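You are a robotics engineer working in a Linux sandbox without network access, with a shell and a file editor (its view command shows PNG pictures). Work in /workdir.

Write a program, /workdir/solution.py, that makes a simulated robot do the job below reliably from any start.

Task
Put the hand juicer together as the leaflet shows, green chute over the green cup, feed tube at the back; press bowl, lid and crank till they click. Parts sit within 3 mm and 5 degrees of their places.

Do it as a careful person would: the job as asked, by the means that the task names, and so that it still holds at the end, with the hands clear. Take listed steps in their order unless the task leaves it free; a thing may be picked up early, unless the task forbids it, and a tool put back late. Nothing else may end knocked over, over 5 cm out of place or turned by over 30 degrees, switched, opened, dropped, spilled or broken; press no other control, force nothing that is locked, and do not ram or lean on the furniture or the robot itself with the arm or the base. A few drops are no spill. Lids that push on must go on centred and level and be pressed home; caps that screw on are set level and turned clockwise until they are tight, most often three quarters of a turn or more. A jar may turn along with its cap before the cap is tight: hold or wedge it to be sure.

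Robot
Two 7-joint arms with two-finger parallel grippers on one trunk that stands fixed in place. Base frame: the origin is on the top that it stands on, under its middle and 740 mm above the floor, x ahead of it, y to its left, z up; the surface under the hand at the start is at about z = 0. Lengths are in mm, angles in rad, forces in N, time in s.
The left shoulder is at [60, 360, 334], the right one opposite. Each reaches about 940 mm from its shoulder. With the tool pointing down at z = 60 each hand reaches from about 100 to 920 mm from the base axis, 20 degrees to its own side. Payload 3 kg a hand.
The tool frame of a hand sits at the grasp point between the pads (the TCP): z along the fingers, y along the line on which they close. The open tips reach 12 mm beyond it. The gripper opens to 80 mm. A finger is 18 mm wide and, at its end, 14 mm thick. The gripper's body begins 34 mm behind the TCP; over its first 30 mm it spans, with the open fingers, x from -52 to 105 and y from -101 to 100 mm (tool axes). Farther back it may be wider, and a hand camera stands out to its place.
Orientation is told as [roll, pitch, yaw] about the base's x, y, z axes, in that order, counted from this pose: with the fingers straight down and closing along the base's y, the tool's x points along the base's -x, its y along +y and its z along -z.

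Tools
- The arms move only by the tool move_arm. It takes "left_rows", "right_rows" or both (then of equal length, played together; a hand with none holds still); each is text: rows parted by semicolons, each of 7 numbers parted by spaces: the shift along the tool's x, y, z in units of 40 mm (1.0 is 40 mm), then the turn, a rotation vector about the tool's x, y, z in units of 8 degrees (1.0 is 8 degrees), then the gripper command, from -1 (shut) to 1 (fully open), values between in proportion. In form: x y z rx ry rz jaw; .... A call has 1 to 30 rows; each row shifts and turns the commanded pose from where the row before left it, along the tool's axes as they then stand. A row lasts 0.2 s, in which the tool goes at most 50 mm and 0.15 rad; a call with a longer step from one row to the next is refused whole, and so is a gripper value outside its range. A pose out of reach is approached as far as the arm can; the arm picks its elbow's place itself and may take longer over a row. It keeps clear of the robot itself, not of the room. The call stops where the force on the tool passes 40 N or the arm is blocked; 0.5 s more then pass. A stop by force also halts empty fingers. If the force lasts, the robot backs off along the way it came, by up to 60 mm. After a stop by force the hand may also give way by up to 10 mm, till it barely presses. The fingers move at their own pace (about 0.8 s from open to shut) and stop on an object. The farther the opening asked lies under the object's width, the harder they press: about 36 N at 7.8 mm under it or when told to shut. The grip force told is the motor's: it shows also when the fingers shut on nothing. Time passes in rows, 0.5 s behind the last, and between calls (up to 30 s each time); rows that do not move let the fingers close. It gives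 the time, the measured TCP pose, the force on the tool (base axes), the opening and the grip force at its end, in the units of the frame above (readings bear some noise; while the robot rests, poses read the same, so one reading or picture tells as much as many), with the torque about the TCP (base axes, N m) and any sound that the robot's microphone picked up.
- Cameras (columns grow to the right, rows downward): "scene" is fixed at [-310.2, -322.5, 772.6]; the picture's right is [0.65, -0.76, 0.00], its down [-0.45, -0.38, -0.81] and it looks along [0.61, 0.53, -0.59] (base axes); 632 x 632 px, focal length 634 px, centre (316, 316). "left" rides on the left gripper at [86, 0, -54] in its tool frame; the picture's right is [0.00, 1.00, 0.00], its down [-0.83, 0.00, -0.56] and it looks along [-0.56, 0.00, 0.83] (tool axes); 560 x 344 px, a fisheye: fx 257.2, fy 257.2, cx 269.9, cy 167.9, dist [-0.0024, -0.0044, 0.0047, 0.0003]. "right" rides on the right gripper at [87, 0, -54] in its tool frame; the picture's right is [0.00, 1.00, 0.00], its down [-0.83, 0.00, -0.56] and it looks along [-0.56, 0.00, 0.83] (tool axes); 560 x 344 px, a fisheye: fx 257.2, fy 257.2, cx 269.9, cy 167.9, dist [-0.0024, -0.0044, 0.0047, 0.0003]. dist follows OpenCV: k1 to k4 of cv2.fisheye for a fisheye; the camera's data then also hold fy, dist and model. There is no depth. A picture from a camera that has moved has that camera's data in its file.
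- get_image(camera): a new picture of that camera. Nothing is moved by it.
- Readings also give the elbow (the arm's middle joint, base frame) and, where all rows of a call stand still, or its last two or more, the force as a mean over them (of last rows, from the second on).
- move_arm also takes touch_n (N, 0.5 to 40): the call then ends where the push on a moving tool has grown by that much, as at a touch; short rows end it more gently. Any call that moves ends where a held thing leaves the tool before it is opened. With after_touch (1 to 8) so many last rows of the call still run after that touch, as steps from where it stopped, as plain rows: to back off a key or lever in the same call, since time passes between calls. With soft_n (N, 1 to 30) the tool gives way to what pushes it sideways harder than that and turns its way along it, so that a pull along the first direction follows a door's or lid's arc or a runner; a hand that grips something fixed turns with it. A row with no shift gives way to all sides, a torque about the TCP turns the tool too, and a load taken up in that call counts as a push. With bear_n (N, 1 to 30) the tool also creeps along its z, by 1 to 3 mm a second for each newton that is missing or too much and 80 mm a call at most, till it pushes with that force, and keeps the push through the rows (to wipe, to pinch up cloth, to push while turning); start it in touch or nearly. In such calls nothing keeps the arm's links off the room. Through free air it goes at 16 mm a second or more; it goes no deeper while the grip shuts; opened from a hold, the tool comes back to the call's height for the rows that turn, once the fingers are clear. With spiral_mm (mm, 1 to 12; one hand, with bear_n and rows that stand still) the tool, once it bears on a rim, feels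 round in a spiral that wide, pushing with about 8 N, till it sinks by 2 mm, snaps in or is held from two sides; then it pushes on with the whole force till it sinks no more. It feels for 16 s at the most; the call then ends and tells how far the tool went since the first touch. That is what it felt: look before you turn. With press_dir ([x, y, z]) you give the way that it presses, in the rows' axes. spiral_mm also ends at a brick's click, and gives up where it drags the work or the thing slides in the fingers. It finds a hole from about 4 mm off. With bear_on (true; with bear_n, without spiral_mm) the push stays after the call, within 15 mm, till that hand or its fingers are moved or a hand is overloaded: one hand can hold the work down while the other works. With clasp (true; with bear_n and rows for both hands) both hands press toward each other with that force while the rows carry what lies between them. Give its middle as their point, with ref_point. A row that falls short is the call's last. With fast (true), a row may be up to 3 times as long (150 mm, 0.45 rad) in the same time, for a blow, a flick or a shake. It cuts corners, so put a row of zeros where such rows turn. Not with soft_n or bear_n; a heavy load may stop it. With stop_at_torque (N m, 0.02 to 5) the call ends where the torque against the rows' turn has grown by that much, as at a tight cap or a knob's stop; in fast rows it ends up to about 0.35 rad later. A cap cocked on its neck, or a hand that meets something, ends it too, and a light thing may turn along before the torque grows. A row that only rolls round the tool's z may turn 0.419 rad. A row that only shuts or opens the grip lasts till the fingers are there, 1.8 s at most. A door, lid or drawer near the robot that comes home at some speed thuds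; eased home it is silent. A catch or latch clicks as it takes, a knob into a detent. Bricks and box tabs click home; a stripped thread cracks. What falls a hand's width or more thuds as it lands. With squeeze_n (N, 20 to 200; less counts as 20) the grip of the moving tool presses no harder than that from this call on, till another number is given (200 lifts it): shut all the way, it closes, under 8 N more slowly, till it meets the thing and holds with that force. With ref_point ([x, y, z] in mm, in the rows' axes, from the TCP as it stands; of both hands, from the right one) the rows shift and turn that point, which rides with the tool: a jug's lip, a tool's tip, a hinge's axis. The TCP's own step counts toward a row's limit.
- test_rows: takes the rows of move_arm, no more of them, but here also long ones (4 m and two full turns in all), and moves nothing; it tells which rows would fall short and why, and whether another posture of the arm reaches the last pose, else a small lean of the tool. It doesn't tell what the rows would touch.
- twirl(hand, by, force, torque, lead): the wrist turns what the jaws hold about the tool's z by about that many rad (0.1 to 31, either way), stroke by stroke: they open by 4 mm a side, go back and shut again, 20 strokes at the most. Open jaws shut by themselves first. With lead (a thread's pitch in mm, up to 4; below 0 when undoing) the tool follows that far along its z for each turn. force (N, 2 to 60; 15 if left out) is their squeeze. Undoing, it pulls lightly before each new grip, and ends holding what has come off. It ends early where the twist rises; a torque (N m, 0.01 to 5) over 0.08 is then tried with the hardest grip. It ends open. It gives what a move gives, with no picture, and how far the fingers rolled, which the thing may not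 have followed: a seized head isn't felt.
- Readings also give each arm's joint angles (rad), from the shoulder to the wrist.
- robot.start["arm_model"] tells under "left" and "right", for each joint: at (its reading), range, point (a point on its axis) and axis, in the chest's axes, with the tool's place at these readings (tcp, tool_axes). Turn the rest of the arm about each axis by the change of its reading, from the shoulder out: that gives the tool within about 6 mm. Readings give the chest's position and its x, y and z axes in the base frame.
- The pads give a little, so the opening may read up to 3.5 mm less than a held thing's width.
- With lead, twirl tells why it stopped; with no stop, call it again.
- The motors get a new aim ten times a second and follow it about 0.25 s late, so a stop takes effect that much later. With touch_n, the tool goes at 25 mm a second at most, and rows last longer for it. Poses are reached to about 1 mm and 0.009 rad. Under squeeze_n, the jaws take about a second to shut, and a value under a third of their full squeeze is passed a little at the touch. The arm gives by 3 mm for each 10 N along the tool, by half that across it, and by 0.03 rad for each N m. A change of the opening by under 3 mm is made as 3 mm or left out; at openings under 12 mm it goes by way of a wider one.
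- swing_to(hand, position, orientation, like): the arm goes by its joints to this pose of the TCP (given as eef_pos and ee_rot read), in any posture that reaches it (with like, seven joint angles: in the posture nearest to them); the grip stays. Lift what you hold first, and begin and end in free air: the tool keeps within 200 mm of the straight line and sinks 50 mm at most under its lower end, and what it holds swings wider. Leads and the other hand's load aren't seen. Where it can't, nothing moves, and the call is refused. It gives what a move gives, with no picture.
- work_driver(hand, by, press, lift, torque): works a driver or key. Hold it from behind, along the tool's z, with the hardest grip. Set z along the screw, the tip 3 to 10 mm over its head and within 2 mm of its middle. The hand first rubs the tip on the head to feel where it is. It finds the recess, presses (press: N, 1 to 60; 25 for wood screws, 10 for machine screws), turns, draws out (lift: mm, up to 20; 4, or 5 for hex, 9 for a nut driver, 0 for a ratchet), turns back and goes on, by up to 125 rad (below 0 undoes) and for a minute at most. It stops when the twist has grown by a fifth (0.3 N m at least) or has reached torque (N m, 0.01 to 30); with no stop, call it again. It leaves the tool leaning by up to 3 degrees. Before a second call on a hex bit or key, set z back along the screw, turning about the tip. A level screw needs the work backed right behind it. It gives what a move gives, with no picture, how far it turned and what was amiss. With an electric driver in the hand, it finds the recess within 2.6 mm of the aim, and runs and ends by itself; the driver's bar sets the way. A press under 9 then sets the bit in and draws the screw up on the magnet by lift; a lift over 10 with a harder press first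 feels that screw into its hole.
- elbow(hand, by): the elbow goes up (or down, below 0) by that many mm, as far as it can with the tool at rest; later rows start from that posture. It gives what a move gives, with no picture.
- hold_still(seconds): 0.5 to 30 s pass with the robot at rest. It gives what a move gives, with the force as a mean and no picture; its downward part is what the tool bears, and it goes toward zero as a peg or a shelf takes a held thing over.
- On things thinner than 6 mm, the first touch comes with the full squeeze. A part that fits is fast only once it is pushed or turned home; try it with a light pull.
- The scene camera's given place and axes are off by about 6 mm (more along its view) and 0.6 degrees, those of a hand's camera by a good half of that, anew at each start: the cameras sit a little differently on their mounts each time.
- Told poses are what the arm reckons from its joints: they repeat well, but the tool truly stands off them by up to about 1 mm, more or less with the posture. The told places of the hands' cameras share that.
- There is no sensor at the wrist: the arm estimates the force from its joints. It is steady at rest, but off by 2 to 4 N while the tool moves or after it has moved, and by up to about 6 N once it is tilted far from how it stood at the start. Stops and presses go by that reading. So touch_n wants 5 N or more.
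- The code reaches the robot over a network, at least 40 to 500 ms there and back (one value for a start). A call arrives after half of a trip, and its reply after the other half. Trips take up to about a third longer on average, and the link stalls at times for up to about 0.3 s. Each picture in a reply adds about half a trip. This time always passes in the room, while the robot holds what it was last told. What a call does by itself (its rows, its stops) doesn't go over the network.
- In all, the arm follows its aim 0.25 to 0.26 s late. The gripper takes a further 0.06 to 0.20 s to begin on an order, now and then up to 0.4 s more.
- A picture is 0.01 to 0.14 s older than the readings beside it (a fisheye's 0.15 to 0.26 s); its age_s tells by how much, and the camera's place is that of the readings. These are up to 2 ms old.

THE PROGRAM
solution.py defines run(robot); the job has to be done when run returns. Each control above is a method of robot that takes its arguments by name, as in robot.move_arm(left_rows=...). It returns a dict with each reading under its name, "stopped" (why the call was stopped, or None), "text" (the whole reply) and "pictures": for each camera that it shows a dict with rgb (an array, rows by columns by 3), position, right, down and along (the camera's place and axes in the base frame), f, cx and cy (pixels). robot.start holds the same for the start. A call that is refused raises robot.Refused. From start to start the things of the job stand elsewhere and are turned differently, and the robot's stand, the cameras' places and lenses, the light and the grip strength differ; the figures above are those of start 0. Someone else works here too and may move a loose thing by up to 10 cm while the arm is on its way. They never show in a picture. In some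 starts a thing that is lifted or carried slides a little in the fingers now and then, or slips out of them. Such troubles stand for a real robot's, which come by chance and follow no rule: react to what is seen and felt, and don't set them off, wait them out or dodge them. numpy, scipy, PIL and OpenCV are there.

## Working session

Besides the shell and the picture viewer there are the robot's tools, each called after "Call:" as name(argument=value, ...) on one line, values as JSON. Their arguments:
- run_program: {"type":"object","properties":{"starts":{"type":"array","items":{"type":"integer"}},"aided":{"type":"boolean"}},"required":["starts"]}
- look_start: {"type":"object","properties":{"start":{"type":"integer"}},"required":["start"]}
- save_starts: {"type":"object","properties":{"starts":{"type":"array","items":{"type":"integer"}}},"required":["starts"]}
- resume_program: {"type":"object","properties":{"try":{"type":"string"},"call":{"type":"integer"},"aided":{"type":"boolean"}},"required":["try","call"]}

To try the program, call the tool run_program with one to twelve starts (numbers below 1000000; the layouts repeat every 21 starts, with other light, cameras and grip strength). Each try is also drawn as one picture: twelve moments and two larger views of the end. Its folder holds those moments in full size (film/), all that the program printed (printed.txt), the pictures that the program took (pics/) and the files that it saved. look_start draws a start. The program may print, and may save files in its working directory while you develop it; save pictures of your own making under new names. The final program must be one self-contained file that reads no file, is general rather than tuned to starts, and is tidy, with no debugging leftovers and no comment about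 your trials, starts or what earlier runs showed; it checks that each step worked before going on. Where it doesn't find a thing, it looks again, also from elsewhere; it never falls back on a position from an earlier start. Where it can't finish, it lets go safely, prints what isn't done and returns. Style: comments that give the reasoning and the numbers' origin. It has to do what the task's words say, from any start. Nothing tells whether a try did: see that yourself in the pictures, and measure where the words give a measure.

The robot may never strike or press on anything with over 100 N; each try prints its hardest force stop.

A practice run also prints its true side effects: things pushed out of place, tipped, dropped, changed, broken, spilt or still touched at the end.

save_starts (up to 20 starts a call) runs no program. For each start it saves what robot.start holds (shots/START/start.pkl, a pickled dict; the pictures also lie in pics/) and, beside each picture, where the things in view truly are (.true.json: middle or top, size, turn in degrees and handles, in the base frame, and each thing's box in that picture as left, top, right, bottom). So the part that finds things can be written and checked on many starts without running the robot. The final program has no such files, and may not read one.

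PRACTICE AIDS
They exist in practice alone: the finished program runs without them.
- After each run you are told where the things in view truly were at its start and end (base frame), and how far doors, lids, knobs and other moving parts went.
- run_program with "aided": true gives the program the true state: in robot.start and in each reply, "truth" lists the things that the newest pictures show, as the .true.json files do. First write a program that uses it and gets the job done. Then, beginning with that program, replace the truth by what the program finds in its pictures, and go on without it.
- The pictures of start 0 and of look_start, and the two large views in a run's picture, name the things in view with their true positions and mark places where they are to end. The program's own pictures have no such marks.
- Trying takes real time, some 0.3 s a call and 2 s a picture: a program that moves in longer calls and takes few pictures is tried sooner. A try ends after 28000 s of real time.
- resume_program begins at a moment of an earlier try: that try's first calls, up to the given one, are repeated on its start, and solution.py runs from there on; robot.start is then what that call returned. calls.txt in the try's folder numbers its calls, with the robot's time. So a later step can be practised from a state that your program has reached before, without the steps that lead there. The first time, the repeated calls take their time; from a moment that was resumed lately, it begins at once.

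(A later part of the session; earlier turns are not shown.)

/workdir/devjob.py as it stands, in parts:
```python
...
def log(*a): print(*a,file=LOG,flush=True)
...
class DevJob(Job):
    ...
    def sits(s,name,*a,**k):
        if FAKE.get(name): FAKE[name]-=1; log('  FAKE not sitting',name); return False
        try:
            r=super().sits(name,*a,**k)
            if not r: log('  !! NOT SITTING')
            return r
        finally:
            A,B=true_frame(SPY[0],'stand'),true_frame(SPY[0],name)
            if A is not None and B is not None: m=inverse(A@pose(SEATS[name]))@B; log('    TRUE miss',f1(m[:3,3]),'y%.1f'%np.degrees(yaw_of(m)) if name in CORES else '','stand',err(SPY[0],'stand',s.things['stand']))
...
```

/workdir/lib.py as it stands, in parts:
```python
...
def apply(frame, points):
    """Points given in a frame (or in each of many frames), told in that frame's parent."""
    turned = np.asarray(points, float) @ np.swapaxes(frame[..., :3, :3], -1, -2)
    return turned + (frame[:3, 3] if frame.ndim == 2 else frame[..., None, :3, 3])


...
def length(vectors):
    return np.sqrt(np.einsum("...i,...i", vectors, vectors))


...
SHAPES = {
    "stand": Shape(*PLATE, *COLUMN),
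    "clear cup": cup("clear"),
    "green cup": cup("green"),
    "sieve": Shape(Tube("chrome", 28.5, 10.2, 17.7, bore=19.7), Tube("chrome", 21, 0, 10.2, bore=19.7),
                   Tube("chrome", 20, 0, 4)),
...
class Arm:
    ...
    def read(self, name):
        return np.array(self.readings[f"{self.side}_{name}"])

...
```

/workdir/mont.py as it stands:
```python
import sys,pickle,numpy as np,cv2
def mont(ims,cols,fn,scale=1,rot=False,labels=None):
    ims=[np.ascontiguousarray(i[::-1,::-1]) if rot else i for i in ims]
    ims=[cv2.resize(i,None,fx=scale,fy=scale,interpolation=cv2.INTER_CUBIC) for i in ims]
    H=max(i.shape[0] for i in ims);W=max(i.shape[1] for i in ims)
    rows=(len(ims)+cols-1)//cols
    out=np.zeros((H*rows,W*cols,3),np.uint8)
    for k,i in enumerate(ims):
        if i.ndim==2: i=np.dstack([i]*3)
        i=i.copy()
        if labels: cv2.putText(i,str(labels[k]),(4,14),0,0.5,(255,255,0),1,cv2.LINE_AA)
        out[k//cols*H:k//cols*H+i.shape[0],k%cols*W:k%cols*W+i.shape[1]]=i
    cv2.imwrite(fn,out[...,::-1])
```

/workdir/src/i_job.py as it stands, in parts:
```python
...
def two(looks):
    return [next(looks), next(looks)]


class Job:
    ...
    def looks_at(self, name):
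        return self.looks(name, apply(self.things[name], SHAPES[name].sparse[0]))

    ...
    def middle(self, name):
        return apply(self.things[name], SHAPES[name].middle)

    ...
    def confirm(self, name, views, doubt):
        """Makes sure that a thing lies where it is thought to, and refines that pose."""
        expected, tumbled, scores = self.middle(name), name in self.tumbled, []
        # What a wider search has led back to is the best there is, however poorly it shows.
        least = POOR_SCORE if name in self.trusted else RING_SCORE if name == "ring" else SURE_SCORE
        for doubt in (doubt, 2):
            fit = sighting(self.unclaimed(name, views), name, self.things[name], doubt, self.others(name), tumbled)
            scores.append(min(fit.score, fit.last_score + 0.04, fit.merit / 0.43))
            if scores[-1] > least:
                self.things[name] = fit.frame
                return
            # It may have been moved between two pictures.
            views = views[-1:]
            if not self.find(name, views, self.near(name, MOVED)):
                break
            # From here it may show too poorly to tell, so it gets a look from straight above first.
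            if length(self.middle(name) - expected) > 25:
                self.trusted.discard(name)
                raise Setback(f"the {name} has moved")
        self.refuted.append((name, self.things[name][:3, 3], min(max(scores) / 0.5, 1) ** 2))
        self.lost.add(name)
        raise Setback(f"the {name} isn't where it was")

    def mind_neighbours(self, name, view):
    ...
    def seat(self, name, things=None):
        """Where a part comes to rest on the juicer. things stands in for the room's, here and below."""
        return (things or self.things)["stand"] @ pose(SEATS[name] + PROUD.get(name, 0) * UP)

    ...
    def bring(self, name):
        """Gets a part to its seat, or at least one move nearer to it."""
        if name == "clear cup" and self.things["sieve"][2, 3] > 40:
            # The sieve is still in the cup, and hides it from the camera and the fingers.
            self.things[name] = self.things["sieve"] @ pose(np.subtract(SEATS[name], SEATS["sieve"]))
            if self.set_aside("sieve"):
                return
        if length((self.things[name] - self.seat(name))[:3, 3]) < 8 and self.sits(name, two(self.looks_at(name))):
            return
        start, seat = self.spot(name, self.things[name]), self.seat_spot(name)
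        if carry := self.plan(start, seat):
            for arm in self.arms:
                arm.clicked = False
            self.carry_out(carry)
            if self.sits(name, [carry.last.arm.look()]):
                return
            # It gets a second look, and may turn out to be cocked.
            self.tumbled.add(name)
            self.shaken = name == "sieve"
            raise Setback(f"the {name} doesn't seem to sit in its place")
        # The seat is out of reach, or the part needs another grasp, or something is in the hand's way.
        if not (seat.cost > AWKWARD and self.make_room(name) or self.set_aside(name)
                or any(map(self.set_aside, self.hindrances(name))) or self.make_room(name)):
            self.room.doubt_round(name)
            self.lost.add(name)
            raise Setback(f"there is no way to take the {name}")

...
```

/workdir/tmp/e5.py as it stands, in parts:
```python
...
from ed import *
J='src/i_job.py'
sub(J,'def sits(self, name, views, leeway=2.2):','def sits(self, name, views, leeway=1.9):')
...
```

```bash
cd /workdir && cat src/e_find.py
```

```text
# ---------------------------------------------------------------------------------------------
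# Finding things

# These look much the same upside down.
TURNABLE = ("clear cup", "green cup", "sieve", "cage", "strainer", "pusher")


def average(views, shape, frames, judge, mind_hand=True):
    """For many poses of a shape: the mean of judge's verdicts over the views that show it, the near
    ones counting most. Where no view shows it well, the mean fades to nothing."""
    middles = apply(frames, [shape.middle])[:, 0]
    totals, weights = np.zeros(len(frames)), np.full(len(frames), 0.15)
    for view in views:
        eye = view.camera[:3, 3]
        nearness = np.minimum(400 / length(middles - eye), 1) ** 3
        shown = np.flatnonzero((nearness > 0.25) & view.frames(view.project(middles), 10))
        if mind_hand:
            shown = shown[~view.behind_hand(middles[shown], 2)]
        for batch in np.array_split(shown, len(shown) // 2000 + 1):
            if len(batch):
                turns, places = np.float32(frames[batch, :3, :3]), np.float32(frames[batch, None, :3, 3])
                eyes = np.float32((eye - places) @ turns)[:, 0]
                totals[batch] += nearness[batch] * judge(view, shape, turns.transpose(0, 2, 1), places, eyes)
        weights[shown] += nearness[shown]
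    return totals / weights


def by_colour(view, shape, turns, places, eyes):
    """The share of the shape's near side that has its colour in the picture."""
    points, normals = np.float32(shape.skin[shape.swatches]), np.float32(shape.normals[shape.swatches])
    middle, width = np.float32([TONES[colour] for colour in shape.colours[shape.swatches]]).transpose(1, 0, 2)
    tones = sample(view.tones, view.project(points @ turns + places)) - view.mount.cast
    facing = np.maximum(unit(eyes) @ normals.T, 0) + 0.01
    return (facing * np.exp(-0.25 * length((tones - middle) / width) ** 2)).sum(1) / facing.sum(1)


def by_edges(view, shape, turns, places, eyes):
    """How well the picture's edges run along the shape's outline."""
    points, tangents, weights = shape.sketch(eyes)
    points = points @ turns + places
    pixels = view.project(points)
    x, y = np.moveaxis(view.project(points + tangents @ turns) - pixels, 2, 0)
    grain = sample(view.grain, pixels)
    along = (grain[..., 0] * (x * x - y * y) + grain[..., 1] * 2 * x * y) / (x * x + y * y + 1e-6)
    return (weights * along).sum(1) / weights.sum(1)


def likeness(views, shape, frames):
    return average(views, shape, frames, by_edges) * average(views, shape, frames, by_colour)


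def distinct(places, scores, count, apart):
    """The indices of the best places among many, such that they lie well apart."""
    order, chosen = np.argsort(-scores), []
    while len(order) and len(chosen) < count:
        chosen.append(order[0])
        order = order[length(places[order] - places[order[0]]) > apart]
    return chosen


def settled(shape, frame):
    """The nearby pose in which a thing lies on a level top, and on the table if it is close to that. None
    if there is no such pose."""
    if (floor := shape.floor_near(-frame[2, :3], 0.25)) is None:
        return None
    frame = about(apply(frame, shape.middle), [np.cross(UP, frame[:3, :3] @ floor)])[0] @ frame
    lowest = apply(frame, shape.points)[:, 2].min()
    return shifted(frame, -lowest * UP * (lowest < 6))


def flipped(shape, frame):
    return frame @ about(shape.middle, [(np.pi, 0, 0)])[0]


@cache
def rests(name, tumbled):
    """The ways in which a thing may rest with its core's middle over the origin, but for turns about
    the core's axis."""
    shape, core = SHAPES[name], CORES.get(name, SHAPES[name])
    # Each is a tilt and that middle's height. The ring and the washer lie on pads of the draining board,
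    # and the crank may stand on its peg there, or lean on the board, or lie with its knob on it.
    stances = [(0, core.middle[2]), *{"ring": [(0, 20)], "washer": [(0, 20)],
                                      "crank": [(0, 32), (0, 58), (np.pi / 2, 23)]}.get(name, ())]
    for normal in shape.floors[0] if tumbled and name not in ("ring", "washer") else ():
        floor = shape.floor_near(normal, 0.5)
        tilt, height = np.arccos(-floor[2]), (shape.points @ floor).max() - core.middle @ floor
        if floor @ normal > 0.999 and all(abs(tilt - other) > 0.25 or abs(height - level) > 6 for other, level in stances):
            stances.append((tilt, height))
    return np.array([yawed(yaw, height * UP) @ pose(turn=(tilt, 0, 0)) @ pose(-core.middle) for tilt, height in stances
                     for yaw in (spread(0, 2 * np.pi, 0.53)[1:] if np.sin(tilt) > 0.1 else [0])])


def restings(name, place):
    """Poses in which a thing may be put down at a place."""
    shape = SHAPES[name]
    # The crank lies on either side, or stands on its hub and the end of its arm.
    turns = [(np.pi / 2, 0, 0), (-np.pi / 2, 0, 0), (0, 0.3, 0)] if name == "crank" else [(0, 0, 0)]
    frames = [settled(shape, pose(turn=turn)) for turn in turns]
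    return [yawed(yaw, place) @ shifted(frame, -apply(frame, shape.middle) * (1, 1, 0))
            for frame in frames for yaw in (spread(0, 2 * np.pi, np.pi / 4)[1:] if name in CORES else [0])]


def refined(views, name, frames, may_lean):
    """The likeliest pose of a thing near any of the given ones, by random steps from the best so far."""
    shape, core = SHAPES[name], CORES.get(name, SHAPES[name])
    doubts = [2, 2, 3, 0.12, 0.12, 0.12] if may_lean else [1.5, 1.5, 0, 0, 0, 0.08]
    random = np.random.default_rng(0)
    for scale in (1, 1, 0.6, 0.3, 0):
        sunk = apply(frames, shape.points[::8])[..., 2].min(1) < -6
        frames = frames[np.argsort(sunk - likeness(views, shape, frames))[:40]]
        steps, starts = random.normal(size=(600, 6)) * doubts * scale, random.choice(frames, 600)
        middles = apply(starts, [core.middle])[:, 0]
        frames = np.vstack([frames, poses(middles + steps[:, :3], steps[:, 3:]) @ shifted(starts, -middles)])
    return frames[0]


def candidates(views, name, places, tumbled=False, weigh=lambda points: 1, count=6):
    """The likeliest poses of a thing that rests at one of the places. weigh tells how likely these are."""
    shape, core, ways = SHAPES[name], CORES.get(name, SHAPES[name]), rests(name, tumbled)
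    frames, scores = np.tile(np.eye(4), (len(places), 1, 1)), np.zeros(len(places))
    for way in ways:
        # The colour is cheap to judge, so it thins out the places first.
        tried = shifted(np.tile(way, (len(places), 1, 1)), places)
        colours = average(views, core, tried, by_colour) * weigh(places)
        some = np.argsort(-colours)[:min((colours > 0.2).sum(), 100000 // len(ways))]
        news = colours[some] * average(views, core, tried[some], by_edges)
        better = some[news > scores[some]]
        frames[better], scores[some] = tried[better], np.maximum(news, scores[some])
    chosen = distinct(places, scores, min(count, np.count_nonzero(scores)), 15)
    if core is shape and not tumbled:
        return list(frames[chosen])
    spins = about(core.middle, spread(0, 2 * np.pi, 0.07 if name in CORES else 7)[1:, None] * UP)
    ways = (ways[:, None] @ spins).reshape(-1, 4, 4)
    return [refined(views, name, shifted(ways, places[index]), may_lean) for index in chosen for may_lean in {False, tumbled}]


def showing(views, shape, frame, count):
    """The nearest views among those that show a thing."""
    middle = apply(frame, [shape.middle])
    views = [view for view in views if view.shows(middle)[0]]
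    return sorted(views, key=lambda view: length(view.camera[:3, 3] - middle[0]))[:count]


def sighting(views, name, frame, doubt=2.0, others=(), tumbled=False):
    """A resting thing fitted near a pose (doubt: how near, in mm), with merit telling how surely it is that."""
    shape = SHAPES[name]

    def fit_near(frame, tilt):
        # A round thing's turn about its own axis can't be told.
        turn = 0.05 if name in CORES or abs(frame[2, 2]) < 0.99 else 1e-4
        rise = 0.7 if tilt < 0.01 and apply(frame, shape.points)[:, 2].min() < 6 else 2.5
        return Fit(views, shape, frame, [doubt, doubt, rise, tilt, tilt, turn], pose(apply(frame, shape.middle)), others)

    def best_near(frame):
        fit = free = fit_near(frame, 0.06 if tumbled else 0.004)
        # A picture from above hardly shows a slope, so the thing is taken to lie flat if that suits as well.
        for rest in (settled(shape, near) for near in (frame, free.frame) if tumbled):
            if rest is not None and (flat := fit_near(rest, 0.004)).score > fit.score - 0.05 * (fit is free):
                fit = flat
        return fit

    fit = best_near(frame)
    if tumbled and name in TURNABLE and (other := best_near(flipped(shape, fit.frame))).score > fit.score + 0.02:
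        fit = other
    # A few edges of a thing that is mostly hidden fit almost anywhere.
    colour = average(views, shape, fit.frame[None], by_colour, mind_hand=False)[0]
    fit.merit = fit.score * min(fit.shown / 0.7, 1) * colour
    return fit
```

```bash
cd /workdir && python3 ov.py 39:176 8,9,10,11 1.2
```

```text
(no output)
```

View /workdir/tmp/o.png

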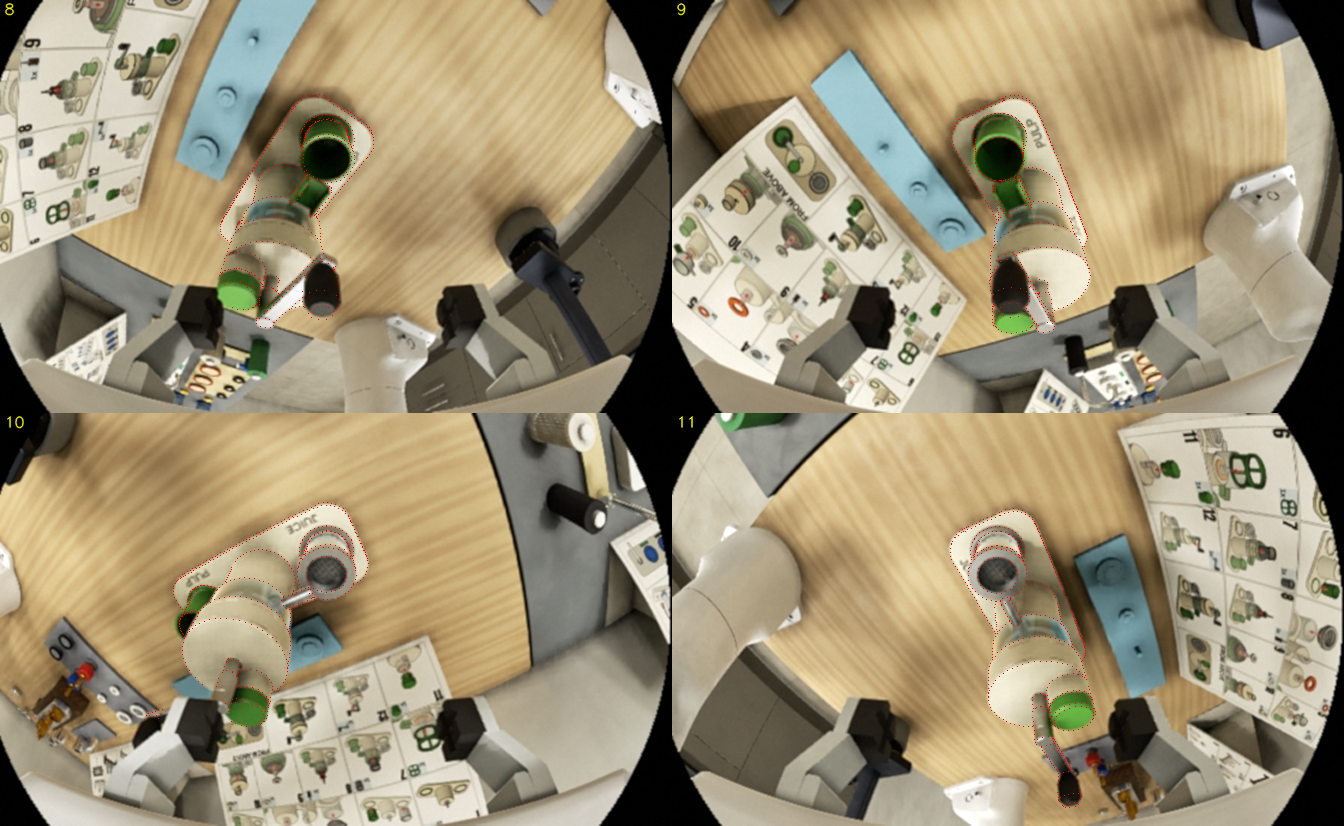

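```bash
cd /workdir && cat ed.py; python3 - <<'E'
p='src/i_job.py'; t=open(p).read()
def sub(a,b):
    global t
    assert t.count(a)==1,(t.count(a),a); t=t.replace(a,b)
sub("""                self.lost.add(name)
                self.tumbled.add(name)
                if name == "sieve":""","""                self.lost.add(name)
                self.tumbled.discard(name)
                if name == "sieve":""")
sub("""        if length((self.things[name] - self.seat(name))[:3, 3]) < 8 and self.sits(name, two(self.looks_at(name))):
            return
""","""        is_near = length(self.middle(name) - apply(self.seat(name), SHAPES[name].middle)) < 8
        if is_near and self.sits(name, two(self.looks_at(name))):
            return
""")
open(p,'w').write(t)
t=open('devjob.py').read()
sub("""        if FAKE.get(name): FAKE[name]-=1; log('  FAKE not sitting',name); return False
""","""        if FAKE.get(name): FAKE[name]-=1; log('  FAKE not sitting',name,super().sits(name,*a,**k)); s.seated.pop(name,None); return False
""")
open('devjob.py','w').write(t)
E
python3 build.py
```

```text
def sub(f,a,b):
    f='/workdir/'+f; t=open(f).read(); assert t.count(a)==1,(f,a,t.count(a)); open(f,'w').write(t.replace(a,b))
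def cut(f,a,b,new=''):
    f='/workdir/'+f; t=open(f).read(); assert t.count(a)==1,(f,a,t.count(a)); i=t.index(a); j=t.index(b,i) if b else len(t); open(f,'w').write(t[:i]+new+t[j:])
```

Call:
resume_program(try="036_start176", call=457, aided=true)

```text
start 176: the program ran to its end; ended at 792 s after 188 calls; force stops 0; side effects: none; picture: runs/040_start176/film.png
truly, at the start (base frame, mm): juicer stand middle [363.0, 117.0, 58.0], turned -95.0 degrees; clear juice cup middle [347.0, -70.0, 26.0], turned 19.0 degrees; green pulp cup middle [393.0, -150.0, 26.0], turned -93.0 degrees; pip sieve middle [217.0, -123.0, 9.0], turned 34.0 degrees; orange sealing ring middle [478.0, 115.0, 20.0], turned -90.0 degrees; green wiper cage middle [306.0, 355.0, 26.0], turned -81.0 degrees; steel strainer middle [149.0, 49.0, 31.0], turned -88.0 degrees; brown auger middle [232.0, -43.0, 48.0], turned -76.0 degrees; white thrust washer middle [478.0, 40.0, 20.0], turned -90.0 degrees; green pusher middle [572.0, -257.0, 16.0], turned 10.0 degrees; juicing bowl middle [575.0, 367.0, 23.0], turned -91.0 degrees; juicer lid middle [185.0, 212.0, 26.0], turned -149.0 degrees; crank middle [478.0, -71.0, 39.0], turned -90.0 degrees; leaflet middle [643.0, 53.0, 133.0], turned -91.0 degrees; large white ring middle [458.0, -278.0, 20.0], turned -90.0 degrees; large white ring middle [458.0, -342.0, 20.0], turned -90.0 degrees
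truly, at the end (base frame, mm): juicer stand middle [363.0, 117.0, 58.0], turned -95.0 degrees; clear juice cup middle [370.0, 204.0, 38.0], turned 149.0 degrees; green pulp cup middle [356.0, 31.0, 38.0], turned -127.0 degrees; green wiper cage middle [364.0, 117.0, 116.0], turned -100.0 degrees; steel strainer middle [362.0, 117.0, 121.0], turned -62.0 degrees; brown auger middle [363.0, 117.0, 146.0], turned -96.0 degrees; green pusher middle [389.0, 116.0, 176.0], turned 51.0 degrees; juicing bowl middle [363.0, 116.0, 109.0], turned -95.0 degrees; juicer lid middle [363.0, 117.0, 152.0], turned -94.0 degrees; crank middle [359.0, 76.0, 204.0], turned -96.0 degrees; leaflet middle [642.0, -550.0, 133.0], turned -90.0 degrees; large white ring middle [458.0, -342.0, 20.0], turned -90.0 degrees; small white ring middle [393.0, -342.0, 20.0], turned -90.0 degrees
The sieve has been knocked out of place.
The green cup has been knocked out of place.
Trying again, as there is no way to take the green cup.
```

```bash
cd /workdir && grep -v "^    fit fit_near" runs/040_start176/log.txt | cut -c1-180 | head -90; cat src/h_plan.py
```

```text
== inspect call 457 t0 real 0
    fit sits [0, 1] score 0.67 shown 0.94 step 0.6 -0.2 -1.0 / -0.0 0.1 0.0
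  FAKE not sitting sieve True
    fit sits [2, 3] score 0.69 shown 0.89 step 0.7 -1.0 -1.2 / 0.1 0.0 -0.0
  FAKE not sitting sieve True
    fit sits [4, 5] score 0.59 shown 0.76 step 0.3 -0.4 -0.5 / 0.0 -0.1 -0.0
  FAKE not sitting green cup True
    fit sits [6, 7] score 0.68 shown 0.75 step 0.6 -0.1 -0.3 / -0.0 -0.1 -0.0
  FAKE not sitting green cup True
  refind green cup [8, 9] True 357 32 9 tilt 0.0 err 0.7 1.4 -3.1 m0.36/0.53 1s
  refind sieve [10, 11] True 370 202 52 tilt 0.0 err 1.0 0.3 -1.8 m0.57/0.66 1s
== clear cup call 521 t637 real 75
  plan sieve right grip 0 cost 2.6 lean 0.54 0.55 to 333 -127 0
    sight confirm sieve [12] merit 0.39 score 0.69 at 370.7 201.8 53.6 step 0.8 -0.5 1.2 err 1.7 -0.2 -0.6
      #530 t651 r {'touch_n': 6.0} pos 369.6 201.9 116.9 F 0.6 -1.6 -1.2 w 72.5   []
    sight confirm sieve [12, 13] merit 0.33 score 0.67 at 371.2 202.4 54.5 step 0.5 0.5 0.9 err 2.2 0.4 0.3
      #533 t655 r {'touch_n': 6.0} pos 369.3 202.6 78.3 F 1.1 0.3 -2.0 w 72.5   []
      #534 t656 r {'squeeze_n': 20} pos 369.3 202.7 78.4 F 1.4 0.2 -1.6 w 56.3   []
    fit in_hand [14] score 0.54 shown 0.92 step 0.2 0.2 -0.1 / 0.0 0.6 0.0
    fit in_hand [14] score 0.63 shown 0.88 step 4.9 0.1 -1.0 / -0.0 -0.4 -0.0
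    held err -2.6 -2.6 -0.9 stand err 0.6 1.0 0.0 y0.5
    fit in_hand [15] score 0.58 shown 0.88 step 0.2 0.1 0.0 / -0.0 0.0 0.0
    fit in_hand [15] score 0.63 shown 0.89 step 2.3 0.1 -1.3 / -0.0 3.1 0.0
    fit in_hand [15] score 0.43 shown 1.00 step -6.2 0.1 -2.4 / 0.0 -4.5 -0.0
    fit in_hand [15] score 0.63 shown 0.88 step 2.4 0.1 -1.3 / -0.0 17.4 0.0
    fit in_hand [15] score 0.35 shown 0.98 step -0.5 0.0 -6.3 / 0.0 -10.2 -0.0
    fit in_hand [15] score 0.27 shown 0.88 step 5.9 0.1 4.1 / -0.0 14.4 -0.0
    held err -2.7 -3.0 -1.2 stand err 0.6 1.0 0.0 y0.5
      #545 t671 r {'touch_n': 6.0} pos 336.0 -123.4 24.4 F -0.8 -1.6 1.3 w 56.0   []
    sight confirm sieve [16] merit 0.46 score 0.77 at 336.4 -124.8 -0.4 step 4.2 1.0 0.1 err 0.4 -0.8 -0.6
== clear cup call 549 t674 real 120
    fit sits [17, 18] score 0.50 shown 1.00 step 0.5 -0.3 -0.2 / -0.0 0.1 0.0
    TRUE miss 0.7 -0.4 0.1  stand err 1.3 1.2 0.4 y0.3
== green cup call 559 t684 real 129
    fit sits [19, 20] score 0.61 shown 0.76 step 0.3 -0.4 -0.6 / 0.0 -0.1 -0.0
  FAKE not sitting green cup True
  no plan
  !! there is no way to take the green cup
  refind green cup [21, 22] True 357 32 10 tilt 0.0 err 1.0 0.9 -2.3 m0.36/0.54 1s
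== green cup call 580 t711 real 167
    fit sits [23, 24] score 0.66 shown 0.76 step 0.2 -0.0 -0.3 / 0.0 -0.1 -0.0
    TRUE miss 0.3 0.5 0.1  stand err 0.5 0.1 0.4 y0.2
== sieve call 591 t722 real 182
  plan sieve right grip 0 cost 3.2 lean 0.55 0.55 to 371 203 55
    sight confirm sieve [25] merit 0.52 score 0.82 at 336.9 -124.8 -0.6 step 0.5 -0.0 -0.2 err 0.9 -0.8 -0.7
      #601 t738 r {'touch_n': 6.0} pos 336.1 -124.3 62.6 F 1.1 -1.3 -1.4 w 73.1   []
    sight confirm sieve [25, 26] merit 0.41 score 0.71 at 337.4 -124.2 0.4 step 0.5 0.5 1.0 err 1.4 -0.2 0.3
      #604 t742 r {'touch_n': 6.0} pos 335.9 -123.7 23.9 F 1.0 0.0 -2.4 w 73.1   []
      #605 t744 r {'squeeze_n': 20} pos 335.5 -123.6 24.0 F 1.4 -0.5 -1.3 w 55.7   []
    fit in_hand [27] score 0.60 shown 0.91 step 0.4 0.2 0.5 / -0.0 0.3 -0.0
    fit in_hand [27] score 0.61 shown 0.90 step 1.2 0.0 0.4 / -0.0 0.2 0.0
    held err 1.6 -0.3 0.4 stand err 0.5 0.1 0.4 y0.2
    fit in_hand [28] score 0.62 shown 0.91 step -0.0 0.2 -0.0 / -0.0 -0.1 0.0
    fit in_hand [28] score 0.62 shown 0.91 step 0.0 0.2 -0.0 / -0.0 -0.1 0.0
    held err 1.5 -1.3 0.4 stand err 1.6 0.7 0.2 y0.2
      #615 t758 r {'touch_n': 6.0} pos 369.4 204.4 91.2 F 2.3 -0.2 -1.4 w 55.7   []
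      #616 t760 r {'touch_n': 6.0} pos 369.8 204.1 80.2 F 0.7 -0.6 -1.2 w 55.7   []
      #617 t761 r {'touch_n': 6.0} pos 369.7 204.4 77.8 F 0.8 -1.7 1.0 w 55.7   []
    fit sits [29] score 0.69 shown 0.92 step -0.9 -0.3 -0.5 / -0.1 0.1 -0.0
    TRUE miss -1.3 -0.6 0.1  stand err 1.5 0.7 0.3 y0.2
== inspect call 621 t764 real 256
    fit sits [30, 31] score 0.70 shown 0.98 step -1.6 -0.2 -0.9 / 0.1 0.1 -0.0
    TRUE miss -1.3 -0.6 0.1  stand err 1.1 0.6 0.2 y0.3
    fit sits [32, 33] score 0.57 shown 0.76 step 0.3 -0.3 -0.5 / -0.0 -0.1 -0.0
    TRUE miss 0.3 0.5 0.1  stand err 1.4 0.2 0.0 y0.1
end t792 real 297 swings 41
# ---------------------------------------------------------------------------------------------
# Grasps

FINGERTIPS = 12.0
# The fingers clear a part by half of this on each side as they come and go.
PLAY = 16.0
# The hand looks at a part from these heights above its grasp.
HIGH_LOOK, LOW_LOOK = 90.0, 40.0
# When a part is passed from hand to hand, they come and go this far along their fingers.
STANDOFF = 110.0
# A part that leans by more than this has fallen over.
FALLEN = 0.6
# What passing a part on is worth in awkwardness: as much as a hand that leans by 65 degrees.
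RELAY = 2.0


@cache
def finger_points(opening):
    return Shape(*finger_boxes(opening)).cloud(4)


class Grip:
    """A way to hold a part: across width, at a point of its frame that may lie wall mm beside the given one.

    reach is how far the fingertips go past that point. yaws and pitches turn the tool within the part's
    frame, after the turn of roll about its x. gap is how far above its seat the part may be let go, and
    cost what speaks against this grip where another would do."""

    def __init__(self, width, point, reach=9.0, wall=0.0, gap=2.0, cost=0.0, roll=0.0, play=PLAY, squeeze=None,
                 yaws=spread(0, 2 * np.pi, 0.262)[1:], pitches=(0, 0.3, -0.3, 0.55, -0.55, 0.8, -0.8, 1.05, -1.05)):
        self.width, self.reach, self.gap, self.cost, self.roll = width, reach, gap, cost, roll
        self.opening = min(width + play, FULLY_OPEN)
        # The wide parts are thin-walled or of rubber, and get the lightest grip; the others get all of it.
        self.squeeze = squeeze or (20 if width > 40 else 200)
        families = [(pitch, side) for pitch in pitches for side in {wall, -wall}]
        # Where little room is left under the point, a leaning tool meets it with its pads' lowest corner.
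        corner = 6 * (reach < 5 and not roll)
        spots = [(-corner * np.clip(np.sin(2 * pitch) / 0.8, -1, 1), 0, FINGERTIPS - reach) for pitch, _ in families]
        # In the tool's frame: the gripped point, with z along the gripped cylinder and y across the jaws.
        self.pivots = [pose(spot) @ inverse(tool_at((0, 0, 0), 0, pitch)) for (pitch, _), spot in zip(families, spots)]
        self.tools = np.array([[pose(point, (roll, 0, 0)) @ yawed(yaw) @ pose((0, side, 0)) @ inverse(pivot)
                                for yaw in yaws] for (_, side), pivot in zip(families, self.pivots)])

    def holds(self, width):
        """Whether the jaws have the part at this opening. The pads give by up to 3.5 mm."""
        return max(self.width - 5, 1) < width < self.width + 2.5


ACROSS, ALONG = (0, np.pi), (np.pi / 2, -np.pi / 2)
# Held by its very rim, a cup leaves the hand more room above the column.
CUP_GRIPS = [Grip(53.5, (0, 0, 44)), Grip(53.8, (0, 0, 48), reach=3.7, cost=1)]
GRIPS = {
    "stand": [Grip(22, (0, 0, 92.5), reach=5.5)],
    "clear cup": CUP_GRIPS,
    "green cup": CUP_GRIPS,
    "sieve": [Grip(57, (0, 0, 13.5), reach=3.7)],
    # The fingertips come down on the column, or on the strainer's rim, before these two are home.
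    "ring": [Grip(47, (0, 0, 1.9), reach=3.7, gap=4.5)],
    "washer": [Grip(27.5, (0, 0, 2.2), reach=reach, gap=reach + 4.3, squeeze=20, cost=cost) for reach, cost in ((6.2, 0), (3.7, 1.5))],
    # These two are too wide for the jaws and are pinched by their walls.
    "bowl": [Grip(3.3, (0, 0, 38), wall=40.5)],
    "cage": [Grip(3.3, (0, 0, 48), reach=3.7, wall=36)],
    "strainer": [Grip(57.5, (0, 0, 58), reach=3.7)],
    "auger": [Grip(12, (0, 0, 70), reach=7)],
    "lid": [Grip(37, (0, TUBE_OFFSET, 46))],
    "pusher": [Grip(36, (0, 0, 24.5), reach=3.7)],
    # By its knob, with the hub out to the side, where the hand's camera sees it best. Stood on its hub, it
    # tips by 17 degrees, and the fingers need more play to come down past the leaning knob.
    "crank": [Grip(22, (KNOB_REACH, 0, 49), reach=6.5, yaws=ALONG, pitches=spread(-0.6, 0.6, 0.15), play=play, cost=cost)
              for play, cost in ((PLAY, 0), (30, 0.5))],
}


def from_below(width, point, **options):
    return Grip(width, point, pitches=spread(1.05, 2 * np.pi - 1.05, 0.262), **options)


def by_faces(width, point, **options):
    return Grip(width, point, roll=np.pi / 2, yaws=ACROSS, pitches=spread(0, 2 * np.pi, 0.175)[1:], **options)


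# A fallen part is taken from above however it lies, in a way that leaves room for the other hand's grip.
FALLEN_GRIPS = {
    "clear cup": [from_below(50, (0, 0, 12))],
    "green cup": [from_below(50, (0, 0, 12))],
    "sieve": [from_below(42, (0, 0, 4), reach=3.7)],
    "bowl": [from_below(26, (58, 0, 7), yaws=ACROSS), by_faces(46.3, (0, 0, 23.2), reach=-26),
             from_below(10.6, (-58, 0, 7.5), yaws=ACROSS, cost=1)],
    "cage": [from_below(3.3, (0, 0, 4), reach=3.7, wall=36), by_faces(52, (0, 0, 26), reach=-24)],
    "strainer": [from_below(52, (0, 0, 12))],
    "auger": [from_below(38.5, (0, 0, 26))],
    "lid": [from_below(3.3, (0, 0, 7), wall=44.1), by_faces(31.9, (0, 0, 16), reach=-30)],
    "pusher": [from_below(28.8, (0, 0, 6))],
    # The crank gets these however it lies. The shallower ones are for when it is partly on the draining board.
    "crank": [by_faces(5.2, (28, 0, 26.6), reach=6.5), by_faces(5.2, (28, 0, 26.6), reach=0.5, cost=2),
              from_below(14.6, (0, 0, 10), reach=5.5, yaws=ALONG, cost=0.5),
              from_below(14.6, (0, 0, 9), reach=2.5, yaws=ALONG, cost=2),
              by_faces(30.9, (0, 0, 15.5), reach=3, cost=3),
              Grip(22, (KNOB_REACH, 0, 49), reach=5, play=24, cost=1, yaws=spread(0, 2 * np.pi, 0.53)[1:],
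                   pitches=spread(-1.9, 1.9, 0.32))],
}
# Presses are planned like grasps: the fingertips come down on the bowl's rim, on the lid to both sides
# of its middle, and, shut, on the crank's hub.
PRESSES = {name: Grip(opening - PLAY, (0, 0, top + 3), reach=0, pitches=(0, 0.3, -0.3))
           for name, opening, top in (("bowl", 72, 46.3), ("lid", 50, 31.9), ("crank", 0, 30.9))}


def above_table(tools, opening):
    """Tool poses raised, by 5 mm at the most, till the fingertips clear the table."""
    lowest = apply(tools, lattice((-9, 9), np.array([-1, 1]) * (opening / 2 + 14), [FINGERTIPS]))[..., 2].min(-1)
    return shifted(tools, np.clip(1.2 - lowest, 0, 5)[..., None] * UP)


def kinship(tools, other):
    """From 1 for tool poses that are like another down to 0 for those some 60 mm to its side or 0.8 rad off."""
    turns = length(rotvec((inverse(other) @ tools).reshape(-1, 4, 4))).reshape(tools.shape[:-2])
    return np.exp(-length((tools - other)[..., :3, 3] / (40, 40, 200)) ** 2 - (turns / 0.5) ** 2)


def effort(room, maps, arm, tools, opening, meeting=False):
    """How awkward it is for an arm to come down to each of many poses or, at a meeting of the hands, to
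    come in from its own side."""
    flat, own_side = tools.reshape(-1, 4, 4), np.sign(arm.kinematics.shoulder[1])
    lean = tilt_of(flat @ FINGERS_DOWN)
    if meeting:
        inward = -own_side * flat[:, 1, 2]
        costs, starts = np.where((inward > -0.05) & (lean < 1.9), 1 - inward, np.inf), drawn_back(flat, STANDOFF)
    else:
        # The right arm waits ahead of its own foot, where the left one can't come close.
        near_other = np.maximum(-60 - flat[:, 1, 3], 0) / 100 * (arm.side == "left")
        # A camera that looks out level can't judge how far off things are.
        low_camera = 8 * np.maximum(np.arccos(np.clip(-flat[:, 2, :3] @ AXIS, -1, 1)) - 1.15, 0)
        costs = np.where(lean < 1.5, lean * (0.6 + lean) + near_other + low_camera, np.inf)
        starts = shifted(flat, HIGH_LOOK * UP)
    usable = np.flatnonzero(np.isfinite(costs))
    for stage in (starts, flat):
        if not len(usable):
            return costs.reshape(tools.shape[:-2])
        angles, strain = arm.kinematics.solve(stage[usable])
        costs[usable] += strain / 2
        usable, angles = usable[np.isfinite(strain)], angles[np.isfinite(strain)]
    costs[usable] += room.crowding(maps, apply(flat[usable], finger_points(opening)), arm.kinematics.hull(angles))
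    # Each further mishap at a pose counts for less, or a few of them would bar all that is near it.
    costs += 3 * np.sqrt(sum(kinship(flat, snag) ** 2 for snag in arm.snags))
    return costs.reshape(tools.shape[:-2])


class Spot:
    """A pose of a part, and how awkward each grasp is there for each arm: to take the part or, with
    leaving, to let it go. things stands in for the room's, if they will lie elsewhere by then."""

    def __init__(self, room, arms, name, frame, leaving=False, grips=None, things=None):
        self.room, self.name, self.frame, self.leaving = room, name, frame, leaving
        self.is_seat = self.is_held = False
        self.fallen_grips = FALLEN_GRIPS.get(name, []) if not grips and (tilt_of(frame) > FALLEN or name == "crank") else []
        heights, cloud = room.heights(name, things), apply(frame, room.clouds[name])
        self.maps = room.widened(heights if leaving else np.maximum(heights, room.tops(cloud)))
        # How far beside and above its place the part has to start, to be clear of what it goes onto or into.
        self.detour = room.detour(name, frame)
        self.entry = room.depth(self.maps[1], cloud + self.detour)
        self.costs = {(arm, grip): grip.cost / 2 + effort(room, self.maps, arm, self.tools(grip), grip.opening)
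                      for arm in arms for grip in grips or GRIPS[name] + self.fallen_grips}

    @property
    def cost(self):
        return min(costs.min() for costs in self.costs.values())

    def tools(self, grip):
        return shifted(above_table(self.frame @ grip.tools, grip.opening), self.leaving * grip.gap * UP)

    def holds(self, count):
        """The least awkward grasps with each arm and grip."""
        return [Hold(self, arm, grip, pick) for (arm, grip), costs in self.costs.items()
                for pick in sorted(map(tuple, np.argwhere(np.isfinite(costs))), key=costs.__getitem__)[:count]]


class Hold:
    """One grasp of a part at a spot. pick is its family and its yaw among the grip's tool poses."""

    def __init__(self, spot, arm, grip, pick):
        self.spot, self.arm, self.grip, self.pick = spot, arm, grip, pick
        self.name, self.cost = spot.name, spot.costs[arm, grip][pick]
        # The tool's pose in the part's frame, and the gripped point's in the tool's.
        self.local, self.pivot = grip.tools[pick], grip.pivots[pick[0]]

    @property
    def tool(self):
        return self.spot.tools(self.grip)[self.pick]

    def put_off(self, by):
        """Adds to this grasp's cost, and a little to that of its like."""
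        costs = self.spot.costs[self.arm, self.grip]
        costs += 0.7 * kinship(self.spot.tools(self.grip), self.tool)
        costs[self.pick] += by

    def taken(self):
        """The spot as it is once the part is in the hand: only this grasp is left."""
        spot = copy.copy(self.spot)
        costs = np.full(self.grip.tools.shape[:2], np.inf)
        costs[self.pick] = 0
        spot.costs, spot.is_held = {(self.arm, self.grip): costs}, True
        return spot

    def swivelled(self, local):
        """The hold that is most like a given pose of the tool in the part's frame."""
        turns = length(rotvec(inverse(local) @ self.grip.tools[:, self.pick[1]]))
        apart = turns + length((self.grip.tools[:, self.pick[1]] - local)[:, :3, 3]) / 100
        if apart[self.pick[0]] < apart.min() + 0.1:
            return self
        return Hold(self.spot, self.arm, self.grip, (apart.argmin(), self.pick[1]))

    def brushes(self, other):
        """Whether this hand, coming or going along its open fingers, would brush the part or a hand that holds it."""
        ends = np.array([self.local, drawn_back(self.local, STANDOFF)])
        fingers, solids = finger_points(self.grip.opening), finger_boxes(other.grip.width) + BODY_SOLIDS
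        for points, margin in ((fingers, 3.5), (BODY, 10)):
            lines = apply(inverse(other.local) @ ends, points)
            if any(solid.blocks(*lines, -margin).any() for solid in solids):
                return True
        return SHAPES[self.name].hides(*apply(ends, np.vstack([fingers, BODY])), -1).any()


@cache
def offers(arm):
    """Unstrained tool poses over the middle of the bench, in which an arm may hold a part out to the other."""
    random = np.random.default_rng(0)
    tools = poses(random.uniform((280, -80, 260), (450, 120, 420), (12000, 3)), Rotation.random(12000, 0).as_rotvec())
    tools = tools[(tools[:, 1, 2] * np.sign(arm.kinematics.shoulder[1]) < -0.3) & (tools[:, 2, 2] < 0.3)]
    return tools[arm.kinematics.solve(tools)[1] < 2.5]


class Carry:
    """The best way to get a part from one spot to another: its first and last holds. A round part may be
    turned on its way. A fallen part may be passed on in mid air: then offer is the first hand's pose
    there, and passed the hold that the other takes."""

    def __init__(self, start, goal, busy_arm=None):
        self.cost, self.passed = np.inf, None
        for arm, grip in (key for key in start.costs if key in goal.costs):
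            # A change of arms takes time, so it has to be worth something.
            totals = start.costs[arm, grip][:, :, None] + goal.costs[arm, grip][:, None] + 0.4 * (arm is not busy_arm)
            if start.name in CORES or grip.roll:
                totals = np.where(np.eye(totals.shape[1], dtype=bool), totals, np.inf)
            if totals.min() < self.cost:
                family, first, last = np.unravel_index(totals.argmin(), totals.shape)
                self.first, self.last = Hold(start, arm, grip, (family, first)), Hold(goal, arm, grip, (family, last))
                self.cost = totals.min()
        if start.fallen_grips and not start.is_held and tilt_of(goal.frame) < FALLEN:
            for first, passed, last in itertools.islice(self.relays(start, goal), 60):
                if self.meet(first, passed):
                    self.first, self.passed, self.last, self.cost = first, passed, last, first.cost + last.cost + RELAY
                    break

    def relays(self, start, goal):
        """The holds with which two hands can have the part at once, the best first, so long as they beat one hand."""
        pairs = [(first, last) for first in start.holds(6) for last in goal.holds(50)
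                 if first.grip in start.fallen_grips and last.grip not in goal.fallen_grips
                 and first.arm is not last.arm and first.cost + last.cost + RELAY < self.cost]
        tried = set()
        for first, last in sorted(pairs, key=lambda pair: pair[0].cost + pair[1].cost):
            family, yaw = last.pick
            for yaw in [yaw] if goal.name in CORES else range(0, last.grip.tools.shape[1], 2):
                if (key := (first, last.grip, family, yaw)) not in tried and len(tried) < 1500:
                    tried.add(key)
                    passed = Hold(goal, last.arm, last.grip, (family, yaw))
                    if not (passed.brushes(first) or first.brushes(passed)):
                        yield first, passed, last

    def meet(self, first, passed):
        """Looks for an offer that suits both arms. Returns whether there is one."""
        arms, spot, frames = (first.arm, passed.arm), first.spot, offers(first.arm) @ inverse(first.local)
        tools = np.array([frames @ first.local, frames @ passed.local])
        # The part's weight would swivel it between the second hand's pads, unless it hangs straight down.
        costs = 0.5 * tilt_of(frames) + 2 * np.abs((np.cross(frames[:, :3, 2], UP) * tools[1, :, :3, 1]).sum(1))
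        for arm, own in zip(arms[::-1], tools[::-1]):
            costs[costs < 5] += effort(spot.room, spot.maps, arm, own[costs < 5], FULLY_OPEN, meeting=True)
        for index in np.argsort(costs)[:min((costs < 5).sum(), 8)]:
            hulls = [arm.kinematics.hull(arm.kinematics.solve(own[[index]])[0])[0] for arm, own in zip(arms, tools)]
            if all(KDTree(one).query(other[len(BODY):])[0].min() > 45 for one, other in (hulls, hulls[::-1])):
                self.offer = tools[0, index]
                return True
        return False
```

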